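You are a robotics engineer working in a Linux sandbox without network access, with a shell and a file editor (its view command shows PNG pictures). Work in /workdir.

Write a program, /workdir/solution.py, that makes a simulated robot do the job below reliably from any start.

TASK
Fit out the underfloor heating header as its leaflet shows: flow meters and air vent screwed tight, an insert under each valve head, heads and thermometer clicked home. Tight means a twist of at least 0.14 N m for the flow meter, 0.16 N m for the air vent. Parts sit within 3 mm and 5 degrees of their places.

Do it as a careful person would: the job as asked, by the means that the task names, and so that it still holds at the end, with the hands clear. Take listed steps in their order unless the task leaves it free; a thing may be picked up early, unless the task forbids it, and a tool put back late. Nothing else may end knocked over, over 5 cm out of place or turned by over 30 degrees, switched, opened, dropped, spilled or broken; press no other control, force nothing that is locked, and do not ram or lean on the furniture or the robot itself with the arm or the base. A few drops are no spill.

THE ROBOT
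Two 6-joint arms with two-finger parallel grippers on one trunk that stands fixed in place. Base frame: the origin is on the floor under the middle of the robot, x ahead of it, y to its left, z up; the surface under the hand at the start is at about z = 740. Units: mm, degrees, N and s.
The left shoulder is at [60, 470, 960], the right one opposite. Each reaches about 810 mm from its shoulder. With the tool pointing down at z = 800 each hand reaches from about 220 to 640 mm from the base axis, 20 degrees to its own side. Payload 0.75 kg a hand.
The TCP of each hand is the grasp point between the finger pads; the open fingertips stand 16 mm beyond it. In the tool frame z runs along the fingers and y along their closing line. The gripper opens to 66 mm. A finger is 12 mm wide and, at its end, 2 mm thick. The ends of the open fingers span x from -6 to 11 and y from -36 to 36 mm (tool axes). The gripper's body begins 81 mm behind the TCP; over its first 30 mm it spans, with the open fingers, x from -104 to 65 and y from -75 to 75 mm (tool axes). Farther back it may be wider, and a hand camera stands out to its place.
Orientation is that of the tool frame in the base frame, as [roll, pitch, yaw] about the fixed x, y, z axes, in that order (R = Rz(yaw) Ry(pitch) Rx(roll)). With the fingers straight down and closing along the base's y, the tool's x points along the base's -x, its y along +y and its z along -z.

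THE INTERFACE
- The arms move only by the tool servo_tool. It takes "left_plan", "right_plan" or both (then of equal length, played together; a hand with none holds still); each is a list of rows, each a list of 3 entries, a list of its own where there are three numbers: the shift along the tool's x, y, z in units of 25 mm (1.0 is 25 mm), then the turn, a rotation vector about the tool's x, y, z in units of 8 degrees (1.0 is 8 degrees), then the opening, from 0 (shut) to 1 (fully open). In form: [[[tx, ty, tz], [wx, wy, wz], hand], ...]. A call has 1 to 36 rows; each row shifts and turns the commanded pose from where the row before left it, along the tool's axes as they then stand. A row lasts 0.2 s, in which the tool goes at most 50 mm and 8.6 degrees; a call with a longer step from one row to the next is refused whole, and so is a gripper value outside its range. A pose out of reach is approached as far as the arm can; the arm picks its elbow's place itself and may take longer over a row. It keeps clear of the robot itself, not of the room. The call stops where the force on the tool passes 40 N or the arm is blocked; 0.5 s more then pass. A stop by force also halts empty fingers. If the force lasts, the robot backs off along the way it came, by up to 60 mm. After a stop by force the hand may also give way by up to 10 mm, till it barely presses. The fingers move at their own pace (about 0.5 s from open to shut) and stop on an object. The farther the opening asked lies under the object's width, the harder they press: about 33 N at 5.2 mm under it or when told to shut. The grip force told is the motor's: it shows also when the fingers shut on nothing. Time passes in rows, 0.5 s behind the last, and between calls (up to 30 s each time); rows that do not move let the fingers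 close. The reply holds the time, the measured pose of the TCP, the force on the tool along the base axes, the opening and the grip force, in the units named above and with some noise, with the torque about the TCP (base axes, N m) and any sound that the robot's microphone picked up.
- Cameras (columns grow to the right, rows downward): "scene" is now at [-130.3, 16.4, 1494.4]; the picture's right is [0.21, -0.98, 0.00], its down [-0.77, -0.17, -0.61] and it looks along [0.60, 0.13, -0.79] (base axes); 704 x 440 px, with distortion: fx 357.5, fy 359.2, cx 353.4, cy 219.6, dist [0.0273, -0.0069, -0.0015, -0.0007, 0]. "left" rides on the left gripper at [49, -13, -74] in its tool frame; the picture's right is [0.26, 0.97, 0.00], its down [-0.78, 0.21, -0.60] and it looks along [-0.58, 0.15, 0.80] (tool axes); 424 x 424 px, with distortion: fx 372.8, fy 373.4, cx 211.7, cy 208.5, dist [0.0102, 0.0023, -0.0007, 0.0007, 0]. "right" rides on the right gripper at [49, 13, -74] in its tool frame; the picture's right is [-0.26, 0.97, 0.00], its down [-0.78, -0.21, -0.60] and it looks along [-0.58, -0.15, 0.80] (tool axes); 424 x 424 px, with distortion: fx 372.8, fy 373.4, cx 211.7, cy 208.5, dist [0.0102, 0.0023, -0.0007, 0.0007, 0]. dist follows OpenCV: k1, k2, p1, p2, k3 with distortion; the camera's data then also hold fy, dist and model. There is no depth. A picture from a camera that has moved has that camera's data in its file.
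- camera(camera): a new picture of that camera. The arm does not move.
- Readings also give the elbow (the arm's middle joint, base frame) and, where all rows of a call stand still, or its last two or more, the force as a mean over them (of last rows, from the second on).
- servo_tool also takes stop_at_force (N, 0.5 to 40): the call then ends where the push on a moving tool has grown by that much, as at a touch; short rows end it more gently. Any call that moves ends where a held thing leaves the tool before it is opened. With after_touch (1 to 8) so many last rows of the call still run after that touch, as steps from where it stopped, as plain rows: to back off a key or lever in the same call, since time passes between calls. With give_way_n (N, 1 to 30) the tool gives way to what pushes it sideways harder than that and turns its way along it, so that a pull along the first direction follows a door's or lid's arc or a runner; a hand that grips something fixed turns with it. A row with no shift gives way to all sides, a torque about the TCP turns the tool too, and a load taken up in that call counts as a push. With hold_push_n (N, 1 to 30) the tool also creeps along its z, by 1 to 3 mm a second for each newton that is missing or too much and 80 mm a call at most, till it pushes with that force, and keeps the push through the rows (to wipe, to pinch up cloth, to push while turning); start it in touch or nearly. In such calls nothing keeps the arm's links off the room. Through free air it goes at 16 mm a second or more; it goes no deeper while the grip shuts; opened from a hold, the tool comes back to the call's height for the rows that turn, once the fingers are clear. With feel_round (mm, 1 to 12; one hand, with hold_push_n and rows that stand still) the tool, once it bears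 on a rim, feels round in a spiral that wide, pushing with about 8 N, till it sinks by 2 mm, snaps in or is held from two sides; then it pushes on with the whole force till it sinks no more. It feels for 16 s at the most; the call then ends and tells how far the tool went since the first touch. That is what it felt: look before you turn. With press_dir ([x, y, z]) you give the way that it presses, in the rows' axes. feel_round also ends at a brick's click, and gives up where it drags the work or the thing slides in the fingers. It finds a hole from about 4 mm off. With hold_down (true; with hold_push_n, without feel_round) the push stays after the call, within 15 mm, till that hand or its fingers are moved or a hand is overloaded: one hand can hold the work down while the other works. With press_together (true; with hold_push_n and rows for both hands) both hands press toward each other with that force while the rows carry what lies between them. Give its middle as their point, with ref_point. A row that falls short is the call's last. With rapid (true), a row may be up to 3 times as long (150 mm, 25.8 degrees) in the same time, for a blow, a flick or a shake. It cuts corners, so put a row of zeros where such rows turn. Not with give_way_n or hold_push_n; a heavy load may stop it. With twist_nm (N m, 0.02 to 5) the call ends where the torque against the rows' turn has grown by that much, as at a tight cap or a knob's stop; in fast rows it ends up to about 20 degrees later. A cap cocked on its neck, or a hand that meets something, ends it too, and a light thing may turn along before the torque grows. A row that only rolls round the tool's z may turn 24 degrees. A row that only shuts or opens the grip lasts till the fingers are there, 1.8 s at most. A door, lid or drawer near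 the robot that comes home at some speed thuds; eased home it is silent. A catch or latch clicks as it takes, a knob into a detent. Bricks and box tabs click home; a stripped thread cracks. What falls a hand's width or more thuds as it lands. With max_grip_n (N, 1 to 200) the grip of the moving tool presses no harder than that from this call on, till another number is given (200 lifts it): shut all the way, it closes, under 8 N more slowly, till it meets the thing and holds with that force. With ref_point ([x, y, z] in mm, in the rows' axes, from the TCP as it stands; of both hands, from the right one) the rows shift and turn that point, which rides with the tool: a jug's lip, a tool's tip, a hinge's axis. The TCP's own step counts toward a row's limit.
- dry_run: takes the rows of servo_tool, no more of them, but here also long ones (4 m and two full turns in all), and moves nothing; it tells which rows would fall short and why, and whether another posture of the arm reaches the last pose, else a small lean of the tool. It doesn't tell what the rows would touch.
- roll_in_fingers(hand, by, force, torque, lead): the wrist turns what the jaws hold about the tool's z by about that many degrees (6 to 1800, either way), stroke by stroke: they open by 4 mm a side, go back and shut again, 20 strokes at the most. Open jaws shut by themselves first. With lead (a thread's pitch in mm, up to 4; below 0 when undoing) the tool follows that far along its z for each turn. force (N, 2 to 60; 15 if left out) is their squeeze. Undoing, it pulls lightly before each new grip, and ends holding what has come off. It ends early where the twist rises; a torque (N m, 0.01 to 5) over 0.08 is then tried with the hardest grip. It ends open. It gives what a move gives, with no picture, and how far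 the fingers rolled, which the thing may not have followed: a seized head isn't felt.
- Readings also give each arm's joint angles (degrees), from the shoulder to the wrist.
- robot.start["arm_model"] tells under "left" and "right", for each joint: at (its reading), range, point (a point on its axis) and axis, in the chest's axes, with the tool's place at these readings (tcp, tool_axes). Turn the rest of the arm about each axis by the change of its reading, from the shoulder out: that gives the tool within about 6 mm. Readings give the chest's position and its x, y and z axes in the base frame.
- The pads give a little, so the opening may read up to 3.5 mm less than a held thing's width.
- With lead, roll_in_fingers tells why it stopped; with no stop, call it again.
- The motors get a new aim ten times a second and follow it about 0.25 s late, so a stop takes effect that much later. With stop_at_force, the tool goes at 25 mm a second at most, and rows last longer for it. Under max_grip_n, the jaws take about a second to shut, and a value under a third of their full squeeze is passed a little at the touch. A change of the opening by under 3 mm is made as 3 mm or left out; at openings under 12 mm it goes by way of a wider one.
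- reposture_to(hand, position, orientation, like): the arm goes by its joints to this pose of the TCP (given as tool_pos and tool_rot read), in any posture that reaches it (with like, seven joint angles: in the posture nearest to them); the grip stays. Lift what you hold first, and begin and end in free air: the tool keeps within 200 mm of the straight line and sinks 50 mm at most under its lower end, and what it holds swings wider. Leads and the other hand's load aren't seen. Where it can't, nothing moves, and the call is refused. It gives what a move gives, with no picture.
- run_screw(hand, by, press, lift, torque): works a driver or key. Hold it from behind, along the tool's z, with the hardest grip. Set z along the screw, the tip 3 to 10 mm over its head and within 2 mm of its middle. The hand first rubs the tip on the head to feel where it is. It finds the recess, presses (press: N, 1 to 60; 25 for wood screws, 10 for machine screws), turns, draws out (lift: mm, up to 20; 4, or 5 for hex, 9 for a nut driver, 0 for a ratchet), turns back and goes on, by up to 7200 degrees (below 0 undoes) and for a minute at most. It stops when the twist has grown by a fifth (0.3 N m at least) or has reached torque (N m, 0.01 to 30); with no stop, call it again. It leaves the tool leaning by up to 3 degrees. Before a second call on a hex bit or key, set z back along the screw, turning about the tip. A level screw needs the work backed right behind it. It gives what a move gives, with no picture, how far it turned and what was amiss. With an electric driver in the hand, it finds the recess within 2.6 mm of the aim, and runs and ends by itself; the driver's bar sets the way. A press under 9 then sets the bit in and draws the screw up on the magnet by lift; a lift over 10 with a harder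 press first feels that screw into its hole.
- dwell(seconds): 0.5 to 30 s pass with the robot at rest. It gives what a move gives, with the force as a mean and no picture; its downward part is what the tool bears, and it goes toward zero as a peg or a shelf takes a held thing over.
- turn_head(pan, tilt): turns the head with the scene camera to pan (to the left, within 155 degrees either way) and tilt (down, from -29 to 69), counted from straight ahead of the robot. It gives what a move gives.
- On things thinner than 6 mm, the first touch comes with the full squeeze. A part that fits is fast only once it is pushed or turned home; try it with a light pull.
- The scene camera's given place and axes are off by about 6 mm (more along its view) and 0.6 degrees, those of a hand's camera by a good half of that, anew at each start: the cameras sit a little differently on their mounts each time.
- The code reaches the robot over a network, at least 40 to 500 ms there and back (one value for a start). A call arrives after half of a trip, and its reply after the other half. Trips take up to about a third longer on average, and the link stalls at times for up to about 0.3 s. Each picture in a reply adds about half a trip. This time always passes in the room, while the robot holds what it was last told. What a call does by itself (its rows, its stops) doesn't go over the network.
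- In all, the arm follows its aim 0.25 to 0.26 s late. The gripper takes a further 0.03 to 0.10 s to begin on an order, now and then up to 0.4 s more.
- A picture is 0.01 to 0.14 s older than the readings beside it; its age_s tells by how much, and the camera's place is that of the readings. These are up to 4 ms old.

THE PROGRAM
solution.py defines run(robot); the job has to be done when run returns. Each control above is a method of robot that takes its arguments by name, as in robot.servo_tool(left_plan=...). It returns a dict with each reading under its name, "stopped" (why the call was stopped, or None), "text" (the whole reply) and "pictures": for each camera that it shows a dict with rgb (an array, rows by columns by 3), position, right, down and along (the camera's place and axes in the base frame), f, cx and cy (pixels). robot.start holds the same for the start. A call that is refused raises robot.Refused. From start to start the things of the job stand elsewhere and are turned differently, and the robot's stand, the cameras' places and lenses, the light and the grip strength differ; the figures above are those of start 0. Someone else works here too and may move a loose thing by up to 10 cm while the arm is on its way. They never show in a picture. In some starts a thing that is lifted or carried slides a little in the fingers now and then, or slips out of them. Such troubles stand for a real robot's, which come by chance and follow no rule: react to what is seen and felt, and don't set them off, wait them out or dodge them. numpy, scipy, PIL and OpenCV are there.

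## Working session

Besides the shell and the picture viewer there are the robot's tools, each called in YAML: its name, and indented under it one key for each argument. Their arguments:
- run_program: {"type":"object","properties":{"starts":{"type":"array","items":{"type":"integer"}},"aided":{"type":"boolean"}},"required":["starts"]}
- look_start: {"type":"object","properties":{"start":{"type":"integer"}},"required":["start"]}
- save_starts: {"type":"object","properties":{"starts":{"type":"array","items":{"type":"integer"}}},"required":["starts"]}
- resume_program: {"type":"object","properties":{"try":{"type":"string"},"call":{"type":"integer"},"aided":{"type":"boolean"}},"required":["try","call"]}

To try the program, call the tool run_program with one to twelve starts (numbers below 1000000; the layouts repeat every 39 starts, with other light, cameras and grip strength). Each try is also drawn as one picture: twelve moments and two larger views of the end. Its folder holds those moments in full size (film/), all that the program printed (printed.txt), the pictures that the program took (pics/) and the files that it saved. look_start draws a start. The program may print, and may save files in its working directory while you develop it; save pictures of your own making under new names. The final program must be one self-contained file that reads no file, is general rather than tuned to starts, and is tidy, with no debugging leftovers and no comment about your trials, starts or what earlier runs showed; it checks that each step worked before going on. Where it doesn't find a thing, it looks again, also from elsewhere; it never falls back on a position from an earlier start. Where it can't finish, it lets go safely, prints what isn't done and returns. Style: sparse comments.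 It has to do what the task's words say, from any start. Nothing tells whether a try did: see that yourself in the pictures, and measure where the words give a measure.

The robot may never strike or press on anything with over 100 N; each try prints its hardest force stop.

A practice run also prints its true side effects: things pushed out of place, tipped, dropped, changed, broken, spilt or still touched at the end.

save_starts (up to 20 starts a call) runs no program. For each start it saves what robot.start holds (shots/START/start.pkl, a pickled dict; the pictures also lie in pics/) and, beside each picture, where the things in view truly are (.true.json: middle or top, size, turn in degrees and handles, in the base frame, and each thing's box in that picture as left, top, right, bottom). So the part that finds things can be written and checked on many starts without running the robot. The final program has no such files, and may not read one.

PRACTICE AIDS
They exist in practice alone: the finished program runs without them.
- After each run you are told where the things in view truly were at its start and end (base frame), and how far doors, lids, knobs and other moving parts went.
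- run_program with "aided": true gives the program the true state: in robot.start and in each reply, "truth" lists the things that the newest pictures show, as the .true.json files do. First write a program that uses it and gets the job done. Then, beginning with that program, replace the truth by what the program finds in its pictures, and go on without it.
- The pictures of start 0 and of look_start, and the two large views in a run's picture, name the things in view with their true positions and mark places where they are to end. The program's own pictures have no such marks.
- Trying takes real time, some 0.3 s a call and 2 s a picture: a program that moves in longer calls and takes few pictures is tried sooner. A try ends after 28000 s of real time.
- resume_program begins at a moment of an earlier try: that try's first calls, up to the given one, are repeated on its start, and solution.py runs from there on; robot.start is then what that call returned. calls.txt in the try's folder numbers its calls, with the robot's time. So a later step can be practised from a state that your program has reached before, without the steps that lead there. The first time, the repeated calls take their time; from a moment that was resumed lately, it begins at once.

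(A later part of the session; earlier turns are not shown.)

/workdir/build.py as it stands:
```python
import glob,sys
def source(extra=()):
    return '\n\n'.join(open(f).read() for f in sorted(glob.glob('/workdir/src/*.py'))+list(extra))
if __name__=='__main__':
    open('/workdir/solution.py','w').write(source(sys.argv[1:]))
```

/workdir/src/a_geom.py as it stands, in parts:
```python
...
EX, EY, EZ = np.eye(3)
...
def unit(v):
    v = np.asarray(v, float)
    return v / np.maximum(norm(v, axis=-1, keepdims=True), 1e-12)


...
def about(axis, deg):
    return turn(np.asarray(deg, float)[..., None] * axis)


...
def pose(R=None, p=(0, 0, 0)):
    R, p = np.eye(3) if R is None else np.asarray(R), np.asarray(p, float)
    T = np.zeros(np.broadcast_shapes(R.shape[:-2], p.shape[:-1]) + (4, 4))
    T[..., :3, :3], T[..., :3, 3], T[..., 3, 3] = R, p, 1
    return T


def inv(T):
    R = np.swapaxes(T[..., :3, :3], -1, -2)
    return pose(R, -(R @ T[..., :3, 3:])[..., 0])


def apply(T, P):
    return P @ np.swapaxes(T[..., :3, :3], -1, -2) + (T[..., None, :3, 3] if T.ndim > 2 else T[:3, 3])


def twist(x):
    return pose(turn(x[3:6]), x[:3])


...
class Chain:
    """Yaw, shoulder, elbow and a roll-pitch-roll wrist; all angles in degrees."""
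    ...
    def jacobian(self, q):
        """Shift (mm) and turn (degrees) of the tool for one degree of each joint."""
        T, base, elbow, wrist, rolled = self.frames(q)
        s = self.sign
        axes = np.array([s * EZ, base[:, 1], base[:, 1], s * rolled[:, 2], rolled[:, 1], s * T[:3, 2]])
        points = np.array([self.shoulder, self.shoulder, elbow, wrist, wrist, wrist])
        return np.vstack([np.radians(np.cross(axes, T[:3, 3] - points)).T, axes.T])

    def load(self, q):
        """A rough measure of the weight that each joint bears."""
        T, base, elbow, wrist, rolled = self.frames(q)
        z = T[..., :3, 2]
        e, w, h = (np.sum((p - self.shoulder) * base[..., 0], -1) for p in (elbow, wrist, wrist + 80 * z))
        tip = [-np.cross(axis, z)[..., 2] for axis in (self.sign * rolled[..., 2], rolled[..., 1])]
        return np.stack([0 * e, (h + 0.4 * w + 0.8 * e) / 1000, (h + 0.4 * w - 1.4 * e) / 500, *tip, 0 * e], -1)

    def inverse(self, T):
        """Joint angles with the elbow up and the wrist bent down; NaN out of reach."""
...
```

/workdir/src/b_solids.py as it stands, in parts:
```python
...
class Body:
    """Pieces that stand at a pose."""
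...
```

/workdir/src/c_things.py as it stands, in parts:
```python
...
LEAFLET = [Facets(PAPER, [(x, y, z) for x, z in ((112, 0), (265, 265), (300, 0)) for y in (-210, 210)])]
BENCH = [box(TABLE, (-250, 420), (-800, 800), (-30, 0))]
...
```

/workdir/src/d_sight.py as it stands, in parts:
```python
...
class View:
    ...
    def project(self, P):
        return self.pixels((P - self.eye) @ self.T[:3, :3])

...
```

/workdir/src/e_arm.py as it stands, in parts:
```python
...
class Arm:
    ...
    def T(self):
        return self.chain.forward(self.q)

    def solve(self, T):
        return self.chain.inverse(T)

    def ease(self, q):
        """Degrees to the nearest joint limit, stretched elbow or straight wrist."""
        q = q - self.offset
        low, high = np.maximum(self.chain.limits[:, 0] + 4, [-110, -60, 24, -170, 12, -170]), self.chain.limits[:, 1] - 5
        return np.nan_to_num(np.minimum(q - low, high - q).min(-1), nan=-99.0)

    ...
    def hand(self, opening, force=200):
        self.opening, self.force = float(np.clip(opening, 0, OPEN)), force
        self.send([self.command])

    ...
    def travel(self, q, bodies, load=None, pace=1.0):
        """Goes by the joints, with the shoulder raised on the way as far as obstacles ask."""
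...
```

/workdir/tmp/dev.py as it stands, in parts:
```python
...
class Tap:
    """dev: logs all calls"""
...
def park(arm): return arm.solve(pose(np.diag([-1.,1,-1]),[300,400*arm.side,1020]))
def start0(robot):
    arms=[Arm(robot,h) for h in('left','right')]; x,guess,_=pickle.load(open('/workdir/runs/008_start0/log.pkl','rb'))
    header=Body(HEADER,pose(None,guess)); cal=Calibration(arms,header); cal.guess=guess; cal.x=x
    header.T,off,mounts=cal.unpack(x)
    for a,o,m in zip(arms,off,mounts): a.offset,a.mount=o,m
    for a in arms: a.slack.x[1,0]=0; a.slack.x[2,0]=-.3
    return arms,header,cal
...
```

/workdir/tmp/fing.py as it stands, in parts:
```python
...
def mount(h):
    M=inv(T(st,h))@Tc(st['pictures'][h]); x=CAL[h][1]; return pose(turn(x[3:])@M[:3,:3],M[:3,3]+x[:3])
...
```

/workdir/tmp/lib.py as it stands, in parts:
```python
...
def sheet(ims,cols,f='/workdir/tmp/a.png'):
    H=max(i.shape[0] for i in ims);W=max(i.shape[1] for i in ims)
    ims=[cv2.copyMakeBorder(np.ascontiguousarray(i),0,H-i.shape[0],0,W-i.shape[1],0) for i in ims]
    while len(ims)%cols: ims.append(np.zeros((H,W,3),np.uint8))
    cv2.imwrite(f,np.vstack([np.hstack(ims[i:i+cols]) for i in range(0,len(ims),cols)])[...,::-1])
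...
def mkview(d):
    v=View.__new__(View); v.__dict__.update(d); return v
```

View /workdir/tmp/a.png

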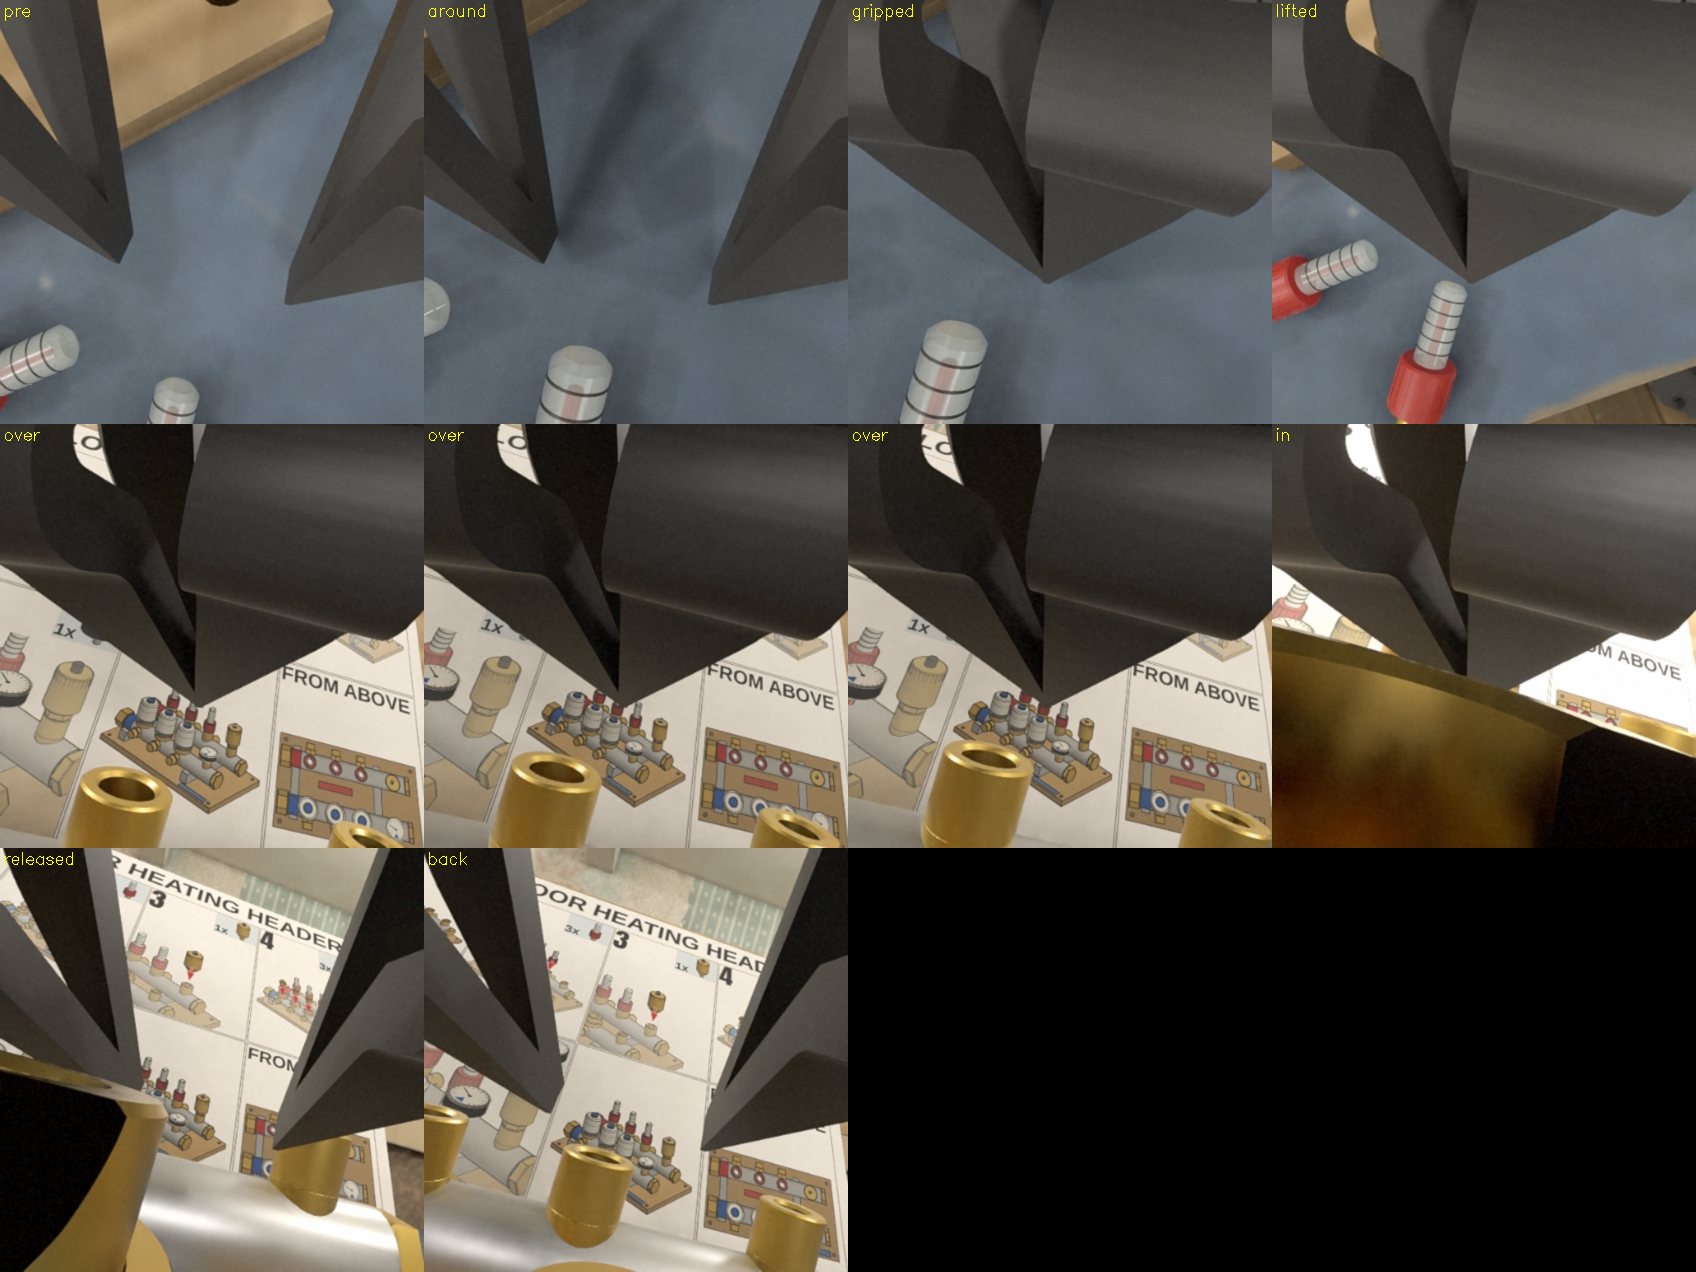

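```bash
cd /workdir && cat >> tmp/lib.py <<'E'
def trace(log,name,start):
    """per servo call: commanded joints, measured joints, reply"""
    ch=Chain(start['arm_model'][name],start['chest position']); out=[]; C=None
    rd=lambda r:pose(Rotation.from_euler('xyz',r[name+'_tool_rot'],degrees=True).as_matrix(),r[name+'_tool_pos'])
    for i,(k,a,r) in enumerate(log):
        if k=='reposture_to' and a['hand']==name: C=pose(Rotation.from_euler('xyz',a['orientation'],degrees=True).as_matrix(),a['position'])
        elif k=='servo_tool' and name+'_plan' in a:
            for t,w,h in a[name+'_plan']: C=C@twist(np.r_[np.array(t)*25,np.array(w)*8])
        else: continue
        out.append((i,ch.inverse(C),ch.inverse(rd(r)),r,a))
    return ch,out
E
python3 - <<'E'
exec(open('tmp/lib.py').read())
log,views=pickle.load(open('runs/009_start0/log.pkl','rb')); st=pickle.load(open('shots/0/start.pkl','rb'))
ch,tr=trace(log,'left',st)
for p,(i,c,q,r,a) in zip(tr,tr[1:]):
    J=ch.jacobian(q); W=np.r_[r['left_ft_force'],r['left_wrist_torque']]; tau=-(J[:3].T@W[:3])*180/np.pi/1000-J[3:].T@W[3:]
    print(i,len(a.get('left_plan',[])),'dc',c-p[1],'dq',q-p[2],'lag',c-q,'tau',tau)
E
```

```text
1 17 dc [-26.06 -36.03  35.25  -1.7    1.75 -27.83] dq [-25.71 -35.93  34.98  -1.84   1.41 -27.58] lag [-0.37 -1.18 -0.03  0.14  0.39 -0.27] tau [-0.35  0.11  3.7  -0.36  2.66 -0.05]
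4 1 dc [0. 0. 0. 0. 0. 0.] dq [-0.27 -0.01 -0.01  0.05  0.2  -0.29] lag [-0.1  -1.17 -0.02  0.1   0.18  0.02] tau [-0.39 -0.17  2.22 -0.18  2.01 -0.01]
5 27 dc [ 12.46  61.72 -29.18  -5.14   2.86 -23.55] dq [ 12.21  60.74 -28.38  -4.93   2.57 -23.41] lag [ 0.15 -0.19 -0.81 -0.11  0.48 -0.12] tau [ 0.77 -0.26 -3.77 -0.06 -2.41 -0.06]
7 7 dc [ 0.01  1.08  5.17 -0.42 -6.42  0.72] dq [-0.13  0.82  4.34 -0.47 -6.08  1.05] lag [ 0.29  0.08  0.02 -0.06  0.14 -0.46] tau [ 0.85  3.16  2.35  0.13 -0.05 -0.15]
8 7 dc [-0.58  0.81  2.24 -0.17 -2.64 -0.27] dq [-0.18  0.93  1.73 -0.06 -1.94 -0.62] lag [-0.11 -0.04  0.52 -0.17 -0.57 -0.11] tau [-0.81  5.82  5.43 -0.29  0.3   0.05]
9 3 dc [ 0.5   0.06  0.22 -0.02 -0.28 -0.1 ] dq [ 0.07  0.   -0.   -0.08 -0.01 -0.09] lag [ 0.32  0.02  0.74 -0.11 -0.84 -0.13] tau [ 0.72  7.52  6.8   0.53  0.37 -0.01]
10 2 dc [ 0.03 -0.    0.21 -0.01 -0.27  0.09] dq [0. 0. 0. 0. 0. 0.] lag [ 0.35  0.02  0.95 -0.12 -1.11 -0.04] tau [ 0.5   7.3   6.    0.36 -0.16  0.04]
12 1 dc [0. 0. 0. 0. 0. 0.] dq [ 0.43 -0.3   0.6   1.75 -0.19  2.66] lag [-0.08  0.31  0.35 -1.87 -0.93 -2.7 ] tau [-0.31  7.82  4.92 -2.36 -0.64 -0.69]
13 1 dc [0. 0. 0. 0. 0. 0.] dq [ 0.17 -0.06  0.14  0.54 -0.02  0.75] lag [-0.25  0.37  0.22 -2.41 -0.91 -3.45] tau [-0.65  6.15  2.66 -2.98 -1.58 -1.05]
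14 1 dc [0. 0. 0. 0. 0. 0.] dq [-0.03 -0.01  0.05 -0.1  -0.05 -0.24] lag [-0.22  0.38  0.16 -2.31 -0.86 -3.21] tau [-0.14  5.81  1.28 -2.72 -2.23 -0.98]
16 15 dc [  0.52 -12.88  -0.33   2.61  10.99   2.42] dq [  0.32 -10.25   0.41   0.15   9.71  -0.7 ] lag [-0.02 -2.24 -0.58  0.15  0.42 -0.09] tau [ 0.16 -2.51 -1.11  0.12  1.17 -0.01]
18 21 dc [ 20.62   9.81 -18.72 -66.34 -59.7   94.71] dq [ 20.56   7.88 -18.68 -66.11 -59.17  94.5 ] lag [ 0.04 -0.32 -0.63 -0.09 -0.11  0.12] tau [ 0.2   2.57 -0.35 -0.13 -1.07 -0.08]
19 4 dc [-0.02  1.24  1.95 -3.27 -0.05  3.89] dq [-0.01  1.23  1.34 -3.1  -0.17  3.84] lag [ 0.03 -0.31 -0.02 -0.26  0.01  0.18] tau [-0.21  2.6   2.02  0.32  0.11 -0.05]
20 2 dc [-0.    0.15 -1.5  -0.41  0.56  0.47] dq [ 0.    0.13 -0.81 -0.05  0.28  0.17] lag [ 0.03 -0.29 -0.7  -0.62  0.3   0.48] tau [ 1.42  1.89 -2.   -0.32 -1.34 -0.  ]
21 2 dc [-0.    0.16  0.95 -0.49 -0.61  0.52] dq [-0.02  0.43  0.04 -1.28 -0.21  1.28] lag [ 0.04 -0.56  0.21  0.17 -0.11 -0.28] tau [-0.57  3.52  2.62  0.38 -0.04 -0.1 ]
22 2 dc [ 0.   -2.51  0.1   0.02 -0.08  0.29] dq [ 0.02 -0.1   0.15  1.19  0.02 -0.83] lag [ 0.02 -2.96  0.15 -0.99 -0.21  0.85] tau [-0.6  -4.35 -0.22  0.01  1.17  0.08]
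23 2 dc [-0.    2.69  0.03 -0.74 -0.11  0.53] dq [ 0.    0.08  0.12 -1.02 -0.2   0.88] lag [ 0.02 -0.35  0.06 -0.7  -0.12  0.5 ] tau [-0.24  2.79  2.14  0.31 -0.18 -0.09]
24 2 dc [-0.    0.2  -0.89 -0.45 -0.04  0.47] dq [ 0.02  0.31 -0.38 -0.29  0.05  0.23] lag [ 0.   -0.46 -0.46 -0.86 -0.21  0.74] tau [ 2.33  1.27 -2.28 -0.41 -1.48 -0.06]
25 2 dc [-0.38  0.12  1.   -0.45 -0.05  0.5 ] dq [-0.22  0.08  0.24 -0.57 -0.04  0.47] lag [-0.16 -0.43  0.3  -0.74 -0.22  0.76] tau [-0.69  2.25  1.6   0.37 -0.1   0.06]
26 2 dc [ 0.5   0.16  0.08 -0.41 -0.05  0.48] dq [ 0.3   0.23  0.33 -1.21  0.05  1.43] lag [ 0.04 -0.5   0.05  0.06 -0.32 -0.19] tau [ 0.19  2.85  2.29  0.35 -0.07 -0.08]
27 2 dc [-0.39  0.12 -0.85 -0.34 -0.16  0.37] dq [-0.11  0.23 -0.49  0.45 -0.06 -0.46] lag [-0.24 -0.6  -0.31 -0.72 -0.41  0.64] tau [ 0.4   1.14 -2.58 -0.36 -1.51  0.09]
28 2 dc [-0.01  0.1   0.9  -0.3  -0.12  0.36] dq [ 0.01  0.05  0.64 -1.47 -0.04  1.67] lag [-0.25 -0.55 -0.05  0.44 -0.49 -0.67] tau [ 0.05  2.46  2.06  0.33 -0.01 -0.05]
29 2 dc [-0.    0.16 -0.8  -0.41 -0.12  0.37] dq [-0.11  0.15 -0.38  0.12 -0.33 -0.27] lag [-0.15 -0.54 -0.47 -0.08 -0.28 -0.03] tau [ 1.56  0.88 -2.65 -0.32 -1.45  0.11]
30 2 dc [ 0.35  0.15  0.73 -0.24  0.49  0.22] dq [ 0.06  0.02  0.15 -0.09  0.05  0.03] lag [ 0.15 -0.42  0.1  -0.24  0.16  0.16] tau [ 0.25  2.68  2.04  0.27  0.33 -0.11]
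31 2 dc [ 0.    0.21  0.   -0.22 -0.04  0.4 ] dq [ 0.09  0.27  0.01 -0.48  0.11  0.66] lag [ 0.05 -0.47  0.1   0.02  0.01 -0.1 ] tau [ 0.6   3.01  2.23  0.33  0.1  -0.09]
32 2 dc [-0.33  0.17  0.02 -0.31 -0.56  0.36] dq [-0.01  0.17  0.09 -0.05 -0.05  0.05] lag [-0.27 -0.48  0.03 -0.24 -0.49  0.21] tau [-0.27  2.05  0.68  0.31 -0.52  0.16]
33 2 dc [-0.    0.16 -0.68 -0.36 -0.04  0.42] dq [-0.02  0.22 -0.32  0.18  0.04  0.  ] lag [-0.25 -0.54 -0.33 -0.78 -0.57  0.63] tau [ 1.48  1.29 -2.53 -0.35 -1.75  0.04]
34 3 dc [-0.    0.3   0.78 -0.83 -0.18  0.88] dq [-0.1   0.17  0.37 -1.16 -0.51  1.33] lag [-0.15 -0.4   0.08 -0.46 -0.24  0.19] tau [-0.83  3.04  2.13  0.32  0.22 -0.04]
36 4 dc [ 0.49  0.26  0.92 -4.12  0.73  4.41] dq [ 0.19  0.23  0.73 -3.08  0.13  3.26] lag [ 0.15 -0.37  0.27 -1.49  0.36  1.33] tau [ 0.62  2.91  2.19  0.31  0.15 -0.1 ]
38 3 dc [ 0.17  0.39  1.   -5.6   0.48  5.65] dq [ 0.27  0.41  1.12 -6.02  0.69  5.92] lag [ 0.06 -0.39  0.14 -1.07  0.15  1.05] tau [ 0.72  3.41  2.29  0.39 -0.04 -0.04]
40 1 dc [ 0.    0.19  0.58 -3.    0.1   3.04] dq [ 0.03  0.22  0.63 -3.54  0.14  3.57] lag [ 0.04 -0.43  0.09 -0.53  0.1   0.52] tau [-0.29  3.2   2.63  0.42 -0.06 -0.08]
41 2 dc [-0.28  0.21 -0.7  -0.42 -0.74  0.5 ] dq [-0.02  0.21 -0.12  0.11 -0.2   0.04] lag [-0.23 -0.43 -0.49 -1.05 -0.44  0.98] tau [ 1.02  0.53 -2.77 -0.49 -1.47  0.06]
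42 2 dc [-0.    0.23  0.63 -0.46  0.68  0.51] dq [-0.23  0.06  0.23 -1.03 -0.01  0.97] lag [-0.   -0.25 -0.08 -0.48  0.26  0.52] tau [-0.7   2.73  2.22  0.31 -0.13 -0.11]
43 2 dc [ 0.28  0.24 -0.65 -0.45  0.01  0.51] dq [ 0.18  0.32 -0.15 -0.04  0.08  0.36] lag [ 0.11 -0.34 -0.57 -0.9   0.19  0.67] tau [ 1.36  1.47 -2.19 -0.5  -1.07 -0.04]
44 1 dc [-0.    0.24 -0.01 -0.45  0.01  0.5 ] dq [ 0.    0.19 -0.08 -0.33 -0.11  0.44] lag [ 0.1  -0.29 -0.51 -1.02  0.31  0.74] tau [ 0.8   2.06 -1.04 -0.35 -0.72 -0.12]
45 1 dc [-0.    0.24 -0.01 -0.45  0.01  0.5 ] dq [ 0.02  0.28  0.01 -0.52  0.05  0.56] lag [ 0.08 -0.33 -0.54 -0.95  0.27  0.68] tau [ 0.14  2.83 -0.42 -0.21 -0.55 -0.11]
46 1 dc [-0.    0.24 -0.02 -0.44  0.02  0.5 ] dq [-0.01  0.3   0.08 -1.   -0.02  1.05] lag [ 0.09 -0.39 -0.63 -0.4   0.31  0.13] tau [ 1.01  2.54 -0.76 -0.28 -0.69 -0.09]
47 1 dc [-0.    0.24 -0.02 -0.44  0.02  0.49] dq [ 0.05  0.27 -0.07 -0.45  0.2   0.52] lag [ 0.03 -0.42 -0.59 -0.39  0.13  0.1 ] tau [ 1.18  2.79 -0.61 -0.28 -0.79 -0.12]
48 2 dc [-0.28  0.24 -0.02 -0.44  0.02  0.49] dq [-0.05  0.14 -0.   -0.92  0.04  0.74] lag [-0.2  -0.32 -0.61  0.09  0.11 -0.15] tau [ 0.7   2.85 -0.52 -0.24 -0.95 -0.1 ]
49 2 dc [-0.    0.24 -0.03 -0.43 -0.7   0.55] dq [-0.04  0.05 -0.02 -0.43 -0.11  0.57] lag [-0.17 -0.13 -0.61  0.09 -0.49 -0.17] tau [ 0.78  4.34 -0.04  0.03 -1.58  0.06]
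50 2 dc [ 0.28  0.25 -0.03 -0.43  0.74  0.48] dq [-0.09  0.01  0.01 -0.49 -0.2   0.4 ] lag [ 0.2   0.11 -0.65  0.16  0.45 -0.08] tau [ 1.29  3.52 -0.14 -0.16 -0.92 -0.08]
51 1 dc [-0.    0.25 -0.03 -0.43  0.02  0.48] dq [ 0.06  0.09 -0.1   0.05  0.22 -0.22] lag [ 0.14  0.26 -0.58 -0.32  0.26  0.62] tau [ 0.71  4.69 -0.16 -0.14 -1.08 -0.06]
52 2 dc [-0.    0.25 -0.03 -0.42  0.02  0.41] dq [ 0.09  0.2  -0.11 -0.86  0.25  0.92] lag [ 0.05  0.31 -0.5   0.11  0.03  0.11] tau [ 0.57  4.83  0.75  0.03 -0.85 -0.07]
53 2 dc [-0.28  0.25 -0.04 -0.42 -0.72  0.47] dq [ 0.08  0.63 -0.33  0.2  -0.32  0.13] lag [-0.32 -0.07 -0.21 -0.51 -0.37  0.45] tau [-0.23  3.05 -0.2  -0.08 -1.03 -0.01]
54 2 dc [-0.    0.25  0.62 -0.42  0.77  0.47] dq [ 0.08  0.12  0.27 -1.33  0.14  1.14] lag [-0.4   0.06  0.14  0.41  0.26 -0.22] tau [-1.34  4.51  2.68  0.57 -0.04  0.01]
55 2 dc [-0.    0.25 -0.7  -0.41  0.03  0.53] dq [ 0.11  0.26 -0.14  0.41  0.16 -0.14] lag [-0.52  0.05 -0.42 -0.41  0.13  0.45] tau [-0.06  3.45 -1.13 -0.14 -0.82  0.08]
56 2 dc [-0.    0.25  0.62 -0.41  0.03  0.39] dq [ 0.05  0.12  0.09 -0.81  0.08  0.83] lag [-0.56  0.18  0.11 -0.01  0.08  0.01] tau [-2.05  5.84  4.39  0.84 -0.07 -0.04]
58 1 dc [0. 0. 0. 0. 0. 0.] dq [ 1.46  0.03 -0.09 -0.91 -0.55 -0.51] lag [-2.03  0.15  0.21  0.9   0.62  0.53] tau [-5.03  3.13  2.99  0.92  1.01  0.13]
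60 7 dc [ 1.63 -9.16  7.16  0.55  1.3   0.56] dq [-0.3  -6.33  7.37  1.36  1.59  1.23] lag [-0.1  -2.69 -0.01  0.08  0.32 -0.15] tau [-1.01 -4.01  0.3   0.18  1.67  0.05]
```

```bash
cd /workdir && ls runs/009_start0/film && python3 -c "
import cv2
for f in sorted(__import__('glob').glob('runs/009_start0/film/*')): print(f,cv2.imread(f).shape)"
```

```text
00_0s.png
01_11s.png
02_19s.png
03_33s.png
04_41s.png
05_52s.png
06_57s.png
07_68s.png
08_74s.png
09_85s.png
10_92s.png
11_100s.png
runs/009_start0/film/00_0s.png (400, 640, 3)
runs/009_start0/film/01_11s.png (400, 640, 3)
runs/009_start0/film/02_19s.png (400, 640, 3)
runs/009_start0/film/03_33s.png (400, 640, 3)
runs/009_start0/film/04_41s.png (400, 640, 3)
runs/009_start0/film/05_52s.png (400, 640, 3)
runs/009_start0/film/06_57s.png (400, 640, 3)
runs/009_start0/film/07_68s.png (400, 640, 3)
runs/009_start0/film/08_74s.png (400, 640, 3)
runs/009_start0/film/09_85s.png (400, 640, 3)
runs/009_start0/film/10_92s.png (400, 640, 3)
runs/009_start0/film/11_100s.png (400, 640, 3)
```

View /workdir/runs/009_start0/film.png

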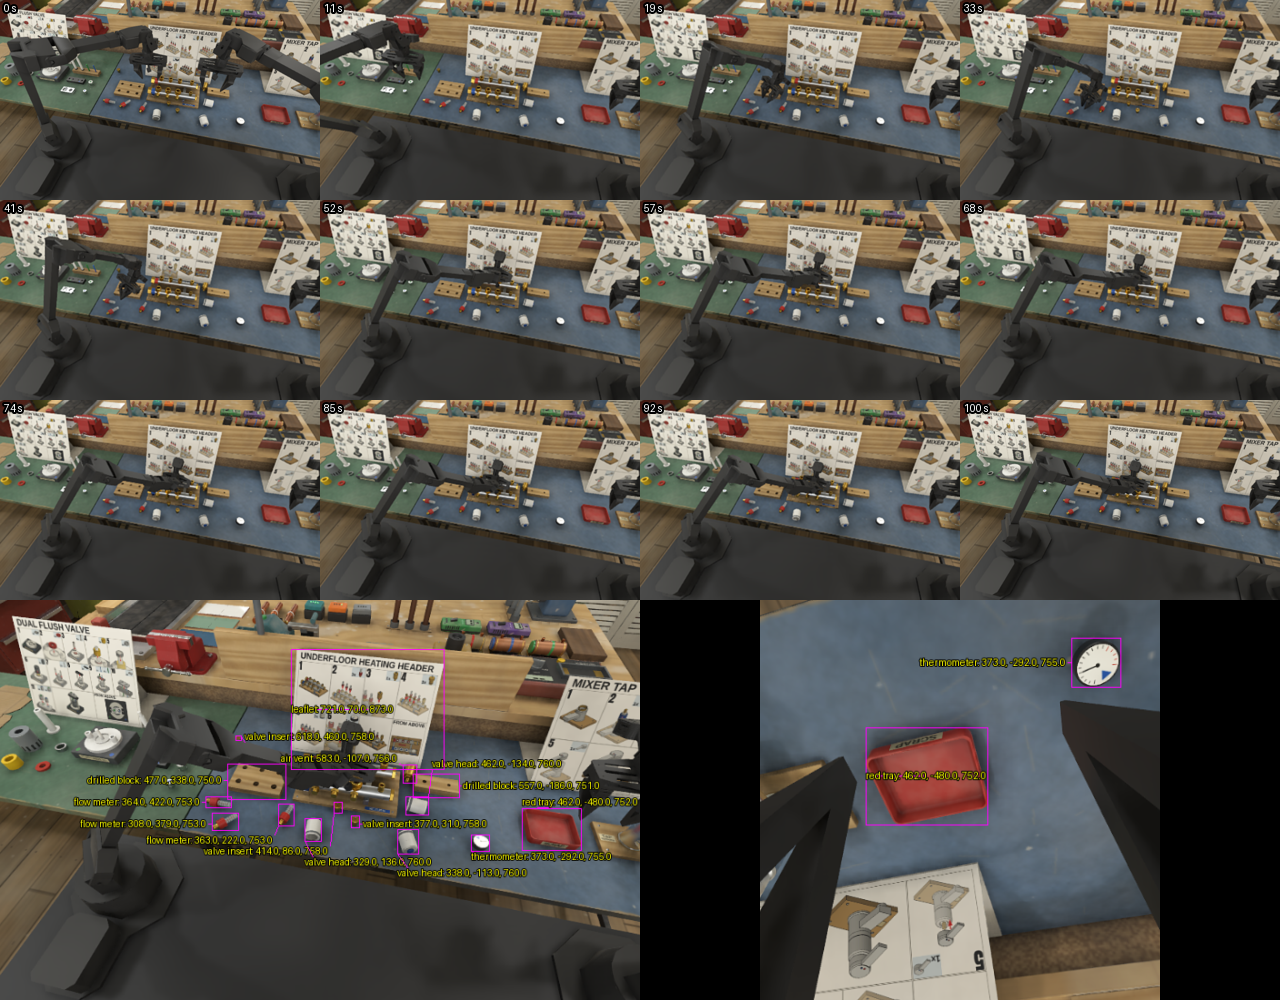

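```bash
cd /workdir
cat > tmp/exp3.py <<'E'
def run(robot):
    robot=Tap(robot); views=[]
    try: go(robot,views)
    finally: pickle.dump((robot.log,views),open('log.pkl','wb'))
def go(robot,views):
    arms,header,cal=start0(robot); L,R=arms
    world=[header,Body(LEAFLET,header.T),Body(BENCH,header.T)]
    def look(tag):
        v=R.look(); views.append((tag,v.__dict__|{'cover':[]},L.T,L.width,len(robot.log))); return v
    for a in arms: a.travel(park(a),world)
    # right camera looks level along +y
    P=np.array([330,130,900.]); best=None; rng=np.random.default_rng(0)
    for k in range(4000):
        Rr=Rotation.random(random_state=rng).as_matrix(); 
        C=Rr@R.mount[:3,:3]; ray=C@unit([0,-.1,1.])
        if ray[1]<.97: continue
        T=pose(Rr,P+[0,0,75]-330*ray-Rr@R.mount[:3,3]); q=R.solve(T)
        if R.ease(q)>10 and (best is None or abs(q[5])+abs(q[3])<best[0]): best=abs(q[5])+abs(q[3]),q
    print(best); R.travel(best[1],world); print(R.T)
    L.hand(30)
    for spin in(-140,-90,-45,0,45,90,135):
        q=L.solve(pose(about(EZ,spin-40)@np.diag([-1.,1,-1]),P)); print(spin,q)
        L.travel(q,world); look(str(spin))
E
python3 build.py tmp/dev.py tmp/exp3.py
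```

```text
(no output)
```

run_program:
  starts: [0]

```text
start 0: the program ran to its end; ended at 45 s after 20 calls; force stops 0; side effects: none; picture: runs/010_start0/film.png
truly, at the start (base frame, mm): valve insert middle [618.0, 460.0, 758.0], turned -131.0 degrees; valve insert middle [414.0, 86.0, 758.0], turned 119.0 degrees; valve insert middle [377.0, 31.0, 758.0], turned -17.0 degrees; flow meter middle [363.0, 222.0, 753.0], turned -13.0 degrees; valve head middle [462.0, -134.0, 760.0], turned 82.0 degrees; flow meter middle [368.0, 329.0, 753.0], turned -38.0 degrees; valve head middle [329.0, 136.0, 760.0], turned -174.0 degrees; flow meter middle [364.0, 422.0, 753.0], turned -91.0 degrees; valve head middle [338.0, -113.0, 760.0], turned 18.0 degrees; air vent middle [583.0, -107.0, 756.0], turned -100.0 degrees; thermometer middle [373.0, -292.0, 755.0], turned 123.0 degrees; drilled block middle [477.0, 338.0, 750.0], turned -90.0 degrees; drilled block middle [557.0, -186.0, 751.0], turned -90.0 degrees; leaflet middle [721.0, 70.0, 873.0], turned -90.0 degrees
truly, at the end (base frame, mm): valve insert middle [618.0, 460.0, 758.0], turned -131.0 degrees; valve insert middle [414.0, 86.0, 758.0], turned 119.0 degrees; valve insert middle [377.0, 31.0, 758.0], turned -17.0 degrees; flow meter middle [363.0, 222.0, 753.0], turned -13.0 degrees; valve head middle [462.0, -134.0, 760.0], turned 82.0 degrees; flow meter middle [368.0, 329.0, 753.0], turned -38.0 degrees; valve head middle [329.0, 136.0, 760.0], turned -174.0 degrees; flow meter middle [364.0, 422.0, 753.0], turned -91.0 degrees; valve head middle [338.0, -113.0, 760.0], turned 18.0 degrees; air vent middle [583.0, -107.0, 756.0], turned -100.0 degrees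; thermometer middle [373.0, -292.0, 755.0], turned 123.0 degrees; drilled block middle [477.0, 338.0, 750.0], turned -90.0 degrees; drilled block middle [557.0, -186.0, 751.0], turned -90.0 degrees; leaflet middle [721.0, 70.0, 873.0], turned -90.0 degrees
(np.float64(119.67020337868826), array([ 30.16,  18.45,  93.71,  66.39,  81.35, -53.28]))
[[  -0.61   -0.64   -0.46  339.79]
 [  -0.63    0.04    0.78  -99.8 ]
 [  -0.49    0.76   -0.43 1027.77]
 [   0.      0.      0.      1.  ]]
-140 [  51.55   20.26   93.55   -0.     66.19 -128.45]
-90 [ 51.55  20.26  93.55  -0.    66.19 -78.45]
-45 [ 51.55  20.26  93.55  -0.    66.19 -33.45]
0 [51.55 20.26 93.55 -0.   66.19 11.55]
45 [51.55 20.26 93.55 -0.   66.19 56.55]
90 [ 51.55  20.26  93.55  -0.    66.19 101.55]
135 [ 51.55  20.26  93.55  -0.    66.19 146.55]
```

```bash
cd /workdir && python3 - <<'E'
exec(open('tmp/lib.py').read())
log,views=pickle.load(open('runs/010_start0/log.pkl','rb'))
ims=[]
for tag,d,T,w,_ in views:
    v=mkview(d)
    # rectify onto a plane through the tool axis facing the camera
    e=apply(inv(T),v.eye); u=unit(np.cross(EZ,[e[0],e[1],0])); 
    S=2.0; a=np.arange(-130,130,1/S); z=np.arange(-210,30,1/S); A,Z=np.meshgrid(a,z)
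    uv=v.project(apply(T,A[...,None]*u+Z[...,None]*EZ)).astype(np.float32)
    im=(255*np.clip(cv2.remap(v.rgb,uv,None,cv2.INTER_CUBIC)/255,0,1)**.5).astype(np.uint8)
    for k in range(-120,121,20): cv2.putText(im,str(k),(int((k+130)*S)-8,12),0,.33,(255,255,0)); im[14:20,int((k+130)*S)]=(255,255,0)
    for k in range(-200,21,20): cv2.putText(im,str(k),(0,int((k+210)*S)+3),0,.33,(255,255,0)); im[int((k+210)*S),30:36]=(255,255,0)
    cv2.putText(im,'u=%s e=%s'%(u.round(2),e.round()),(60,470),0,.5,(255,0,0)); ims.append(im)
sheet(ims,4)
E
```

```text
(no output)
```

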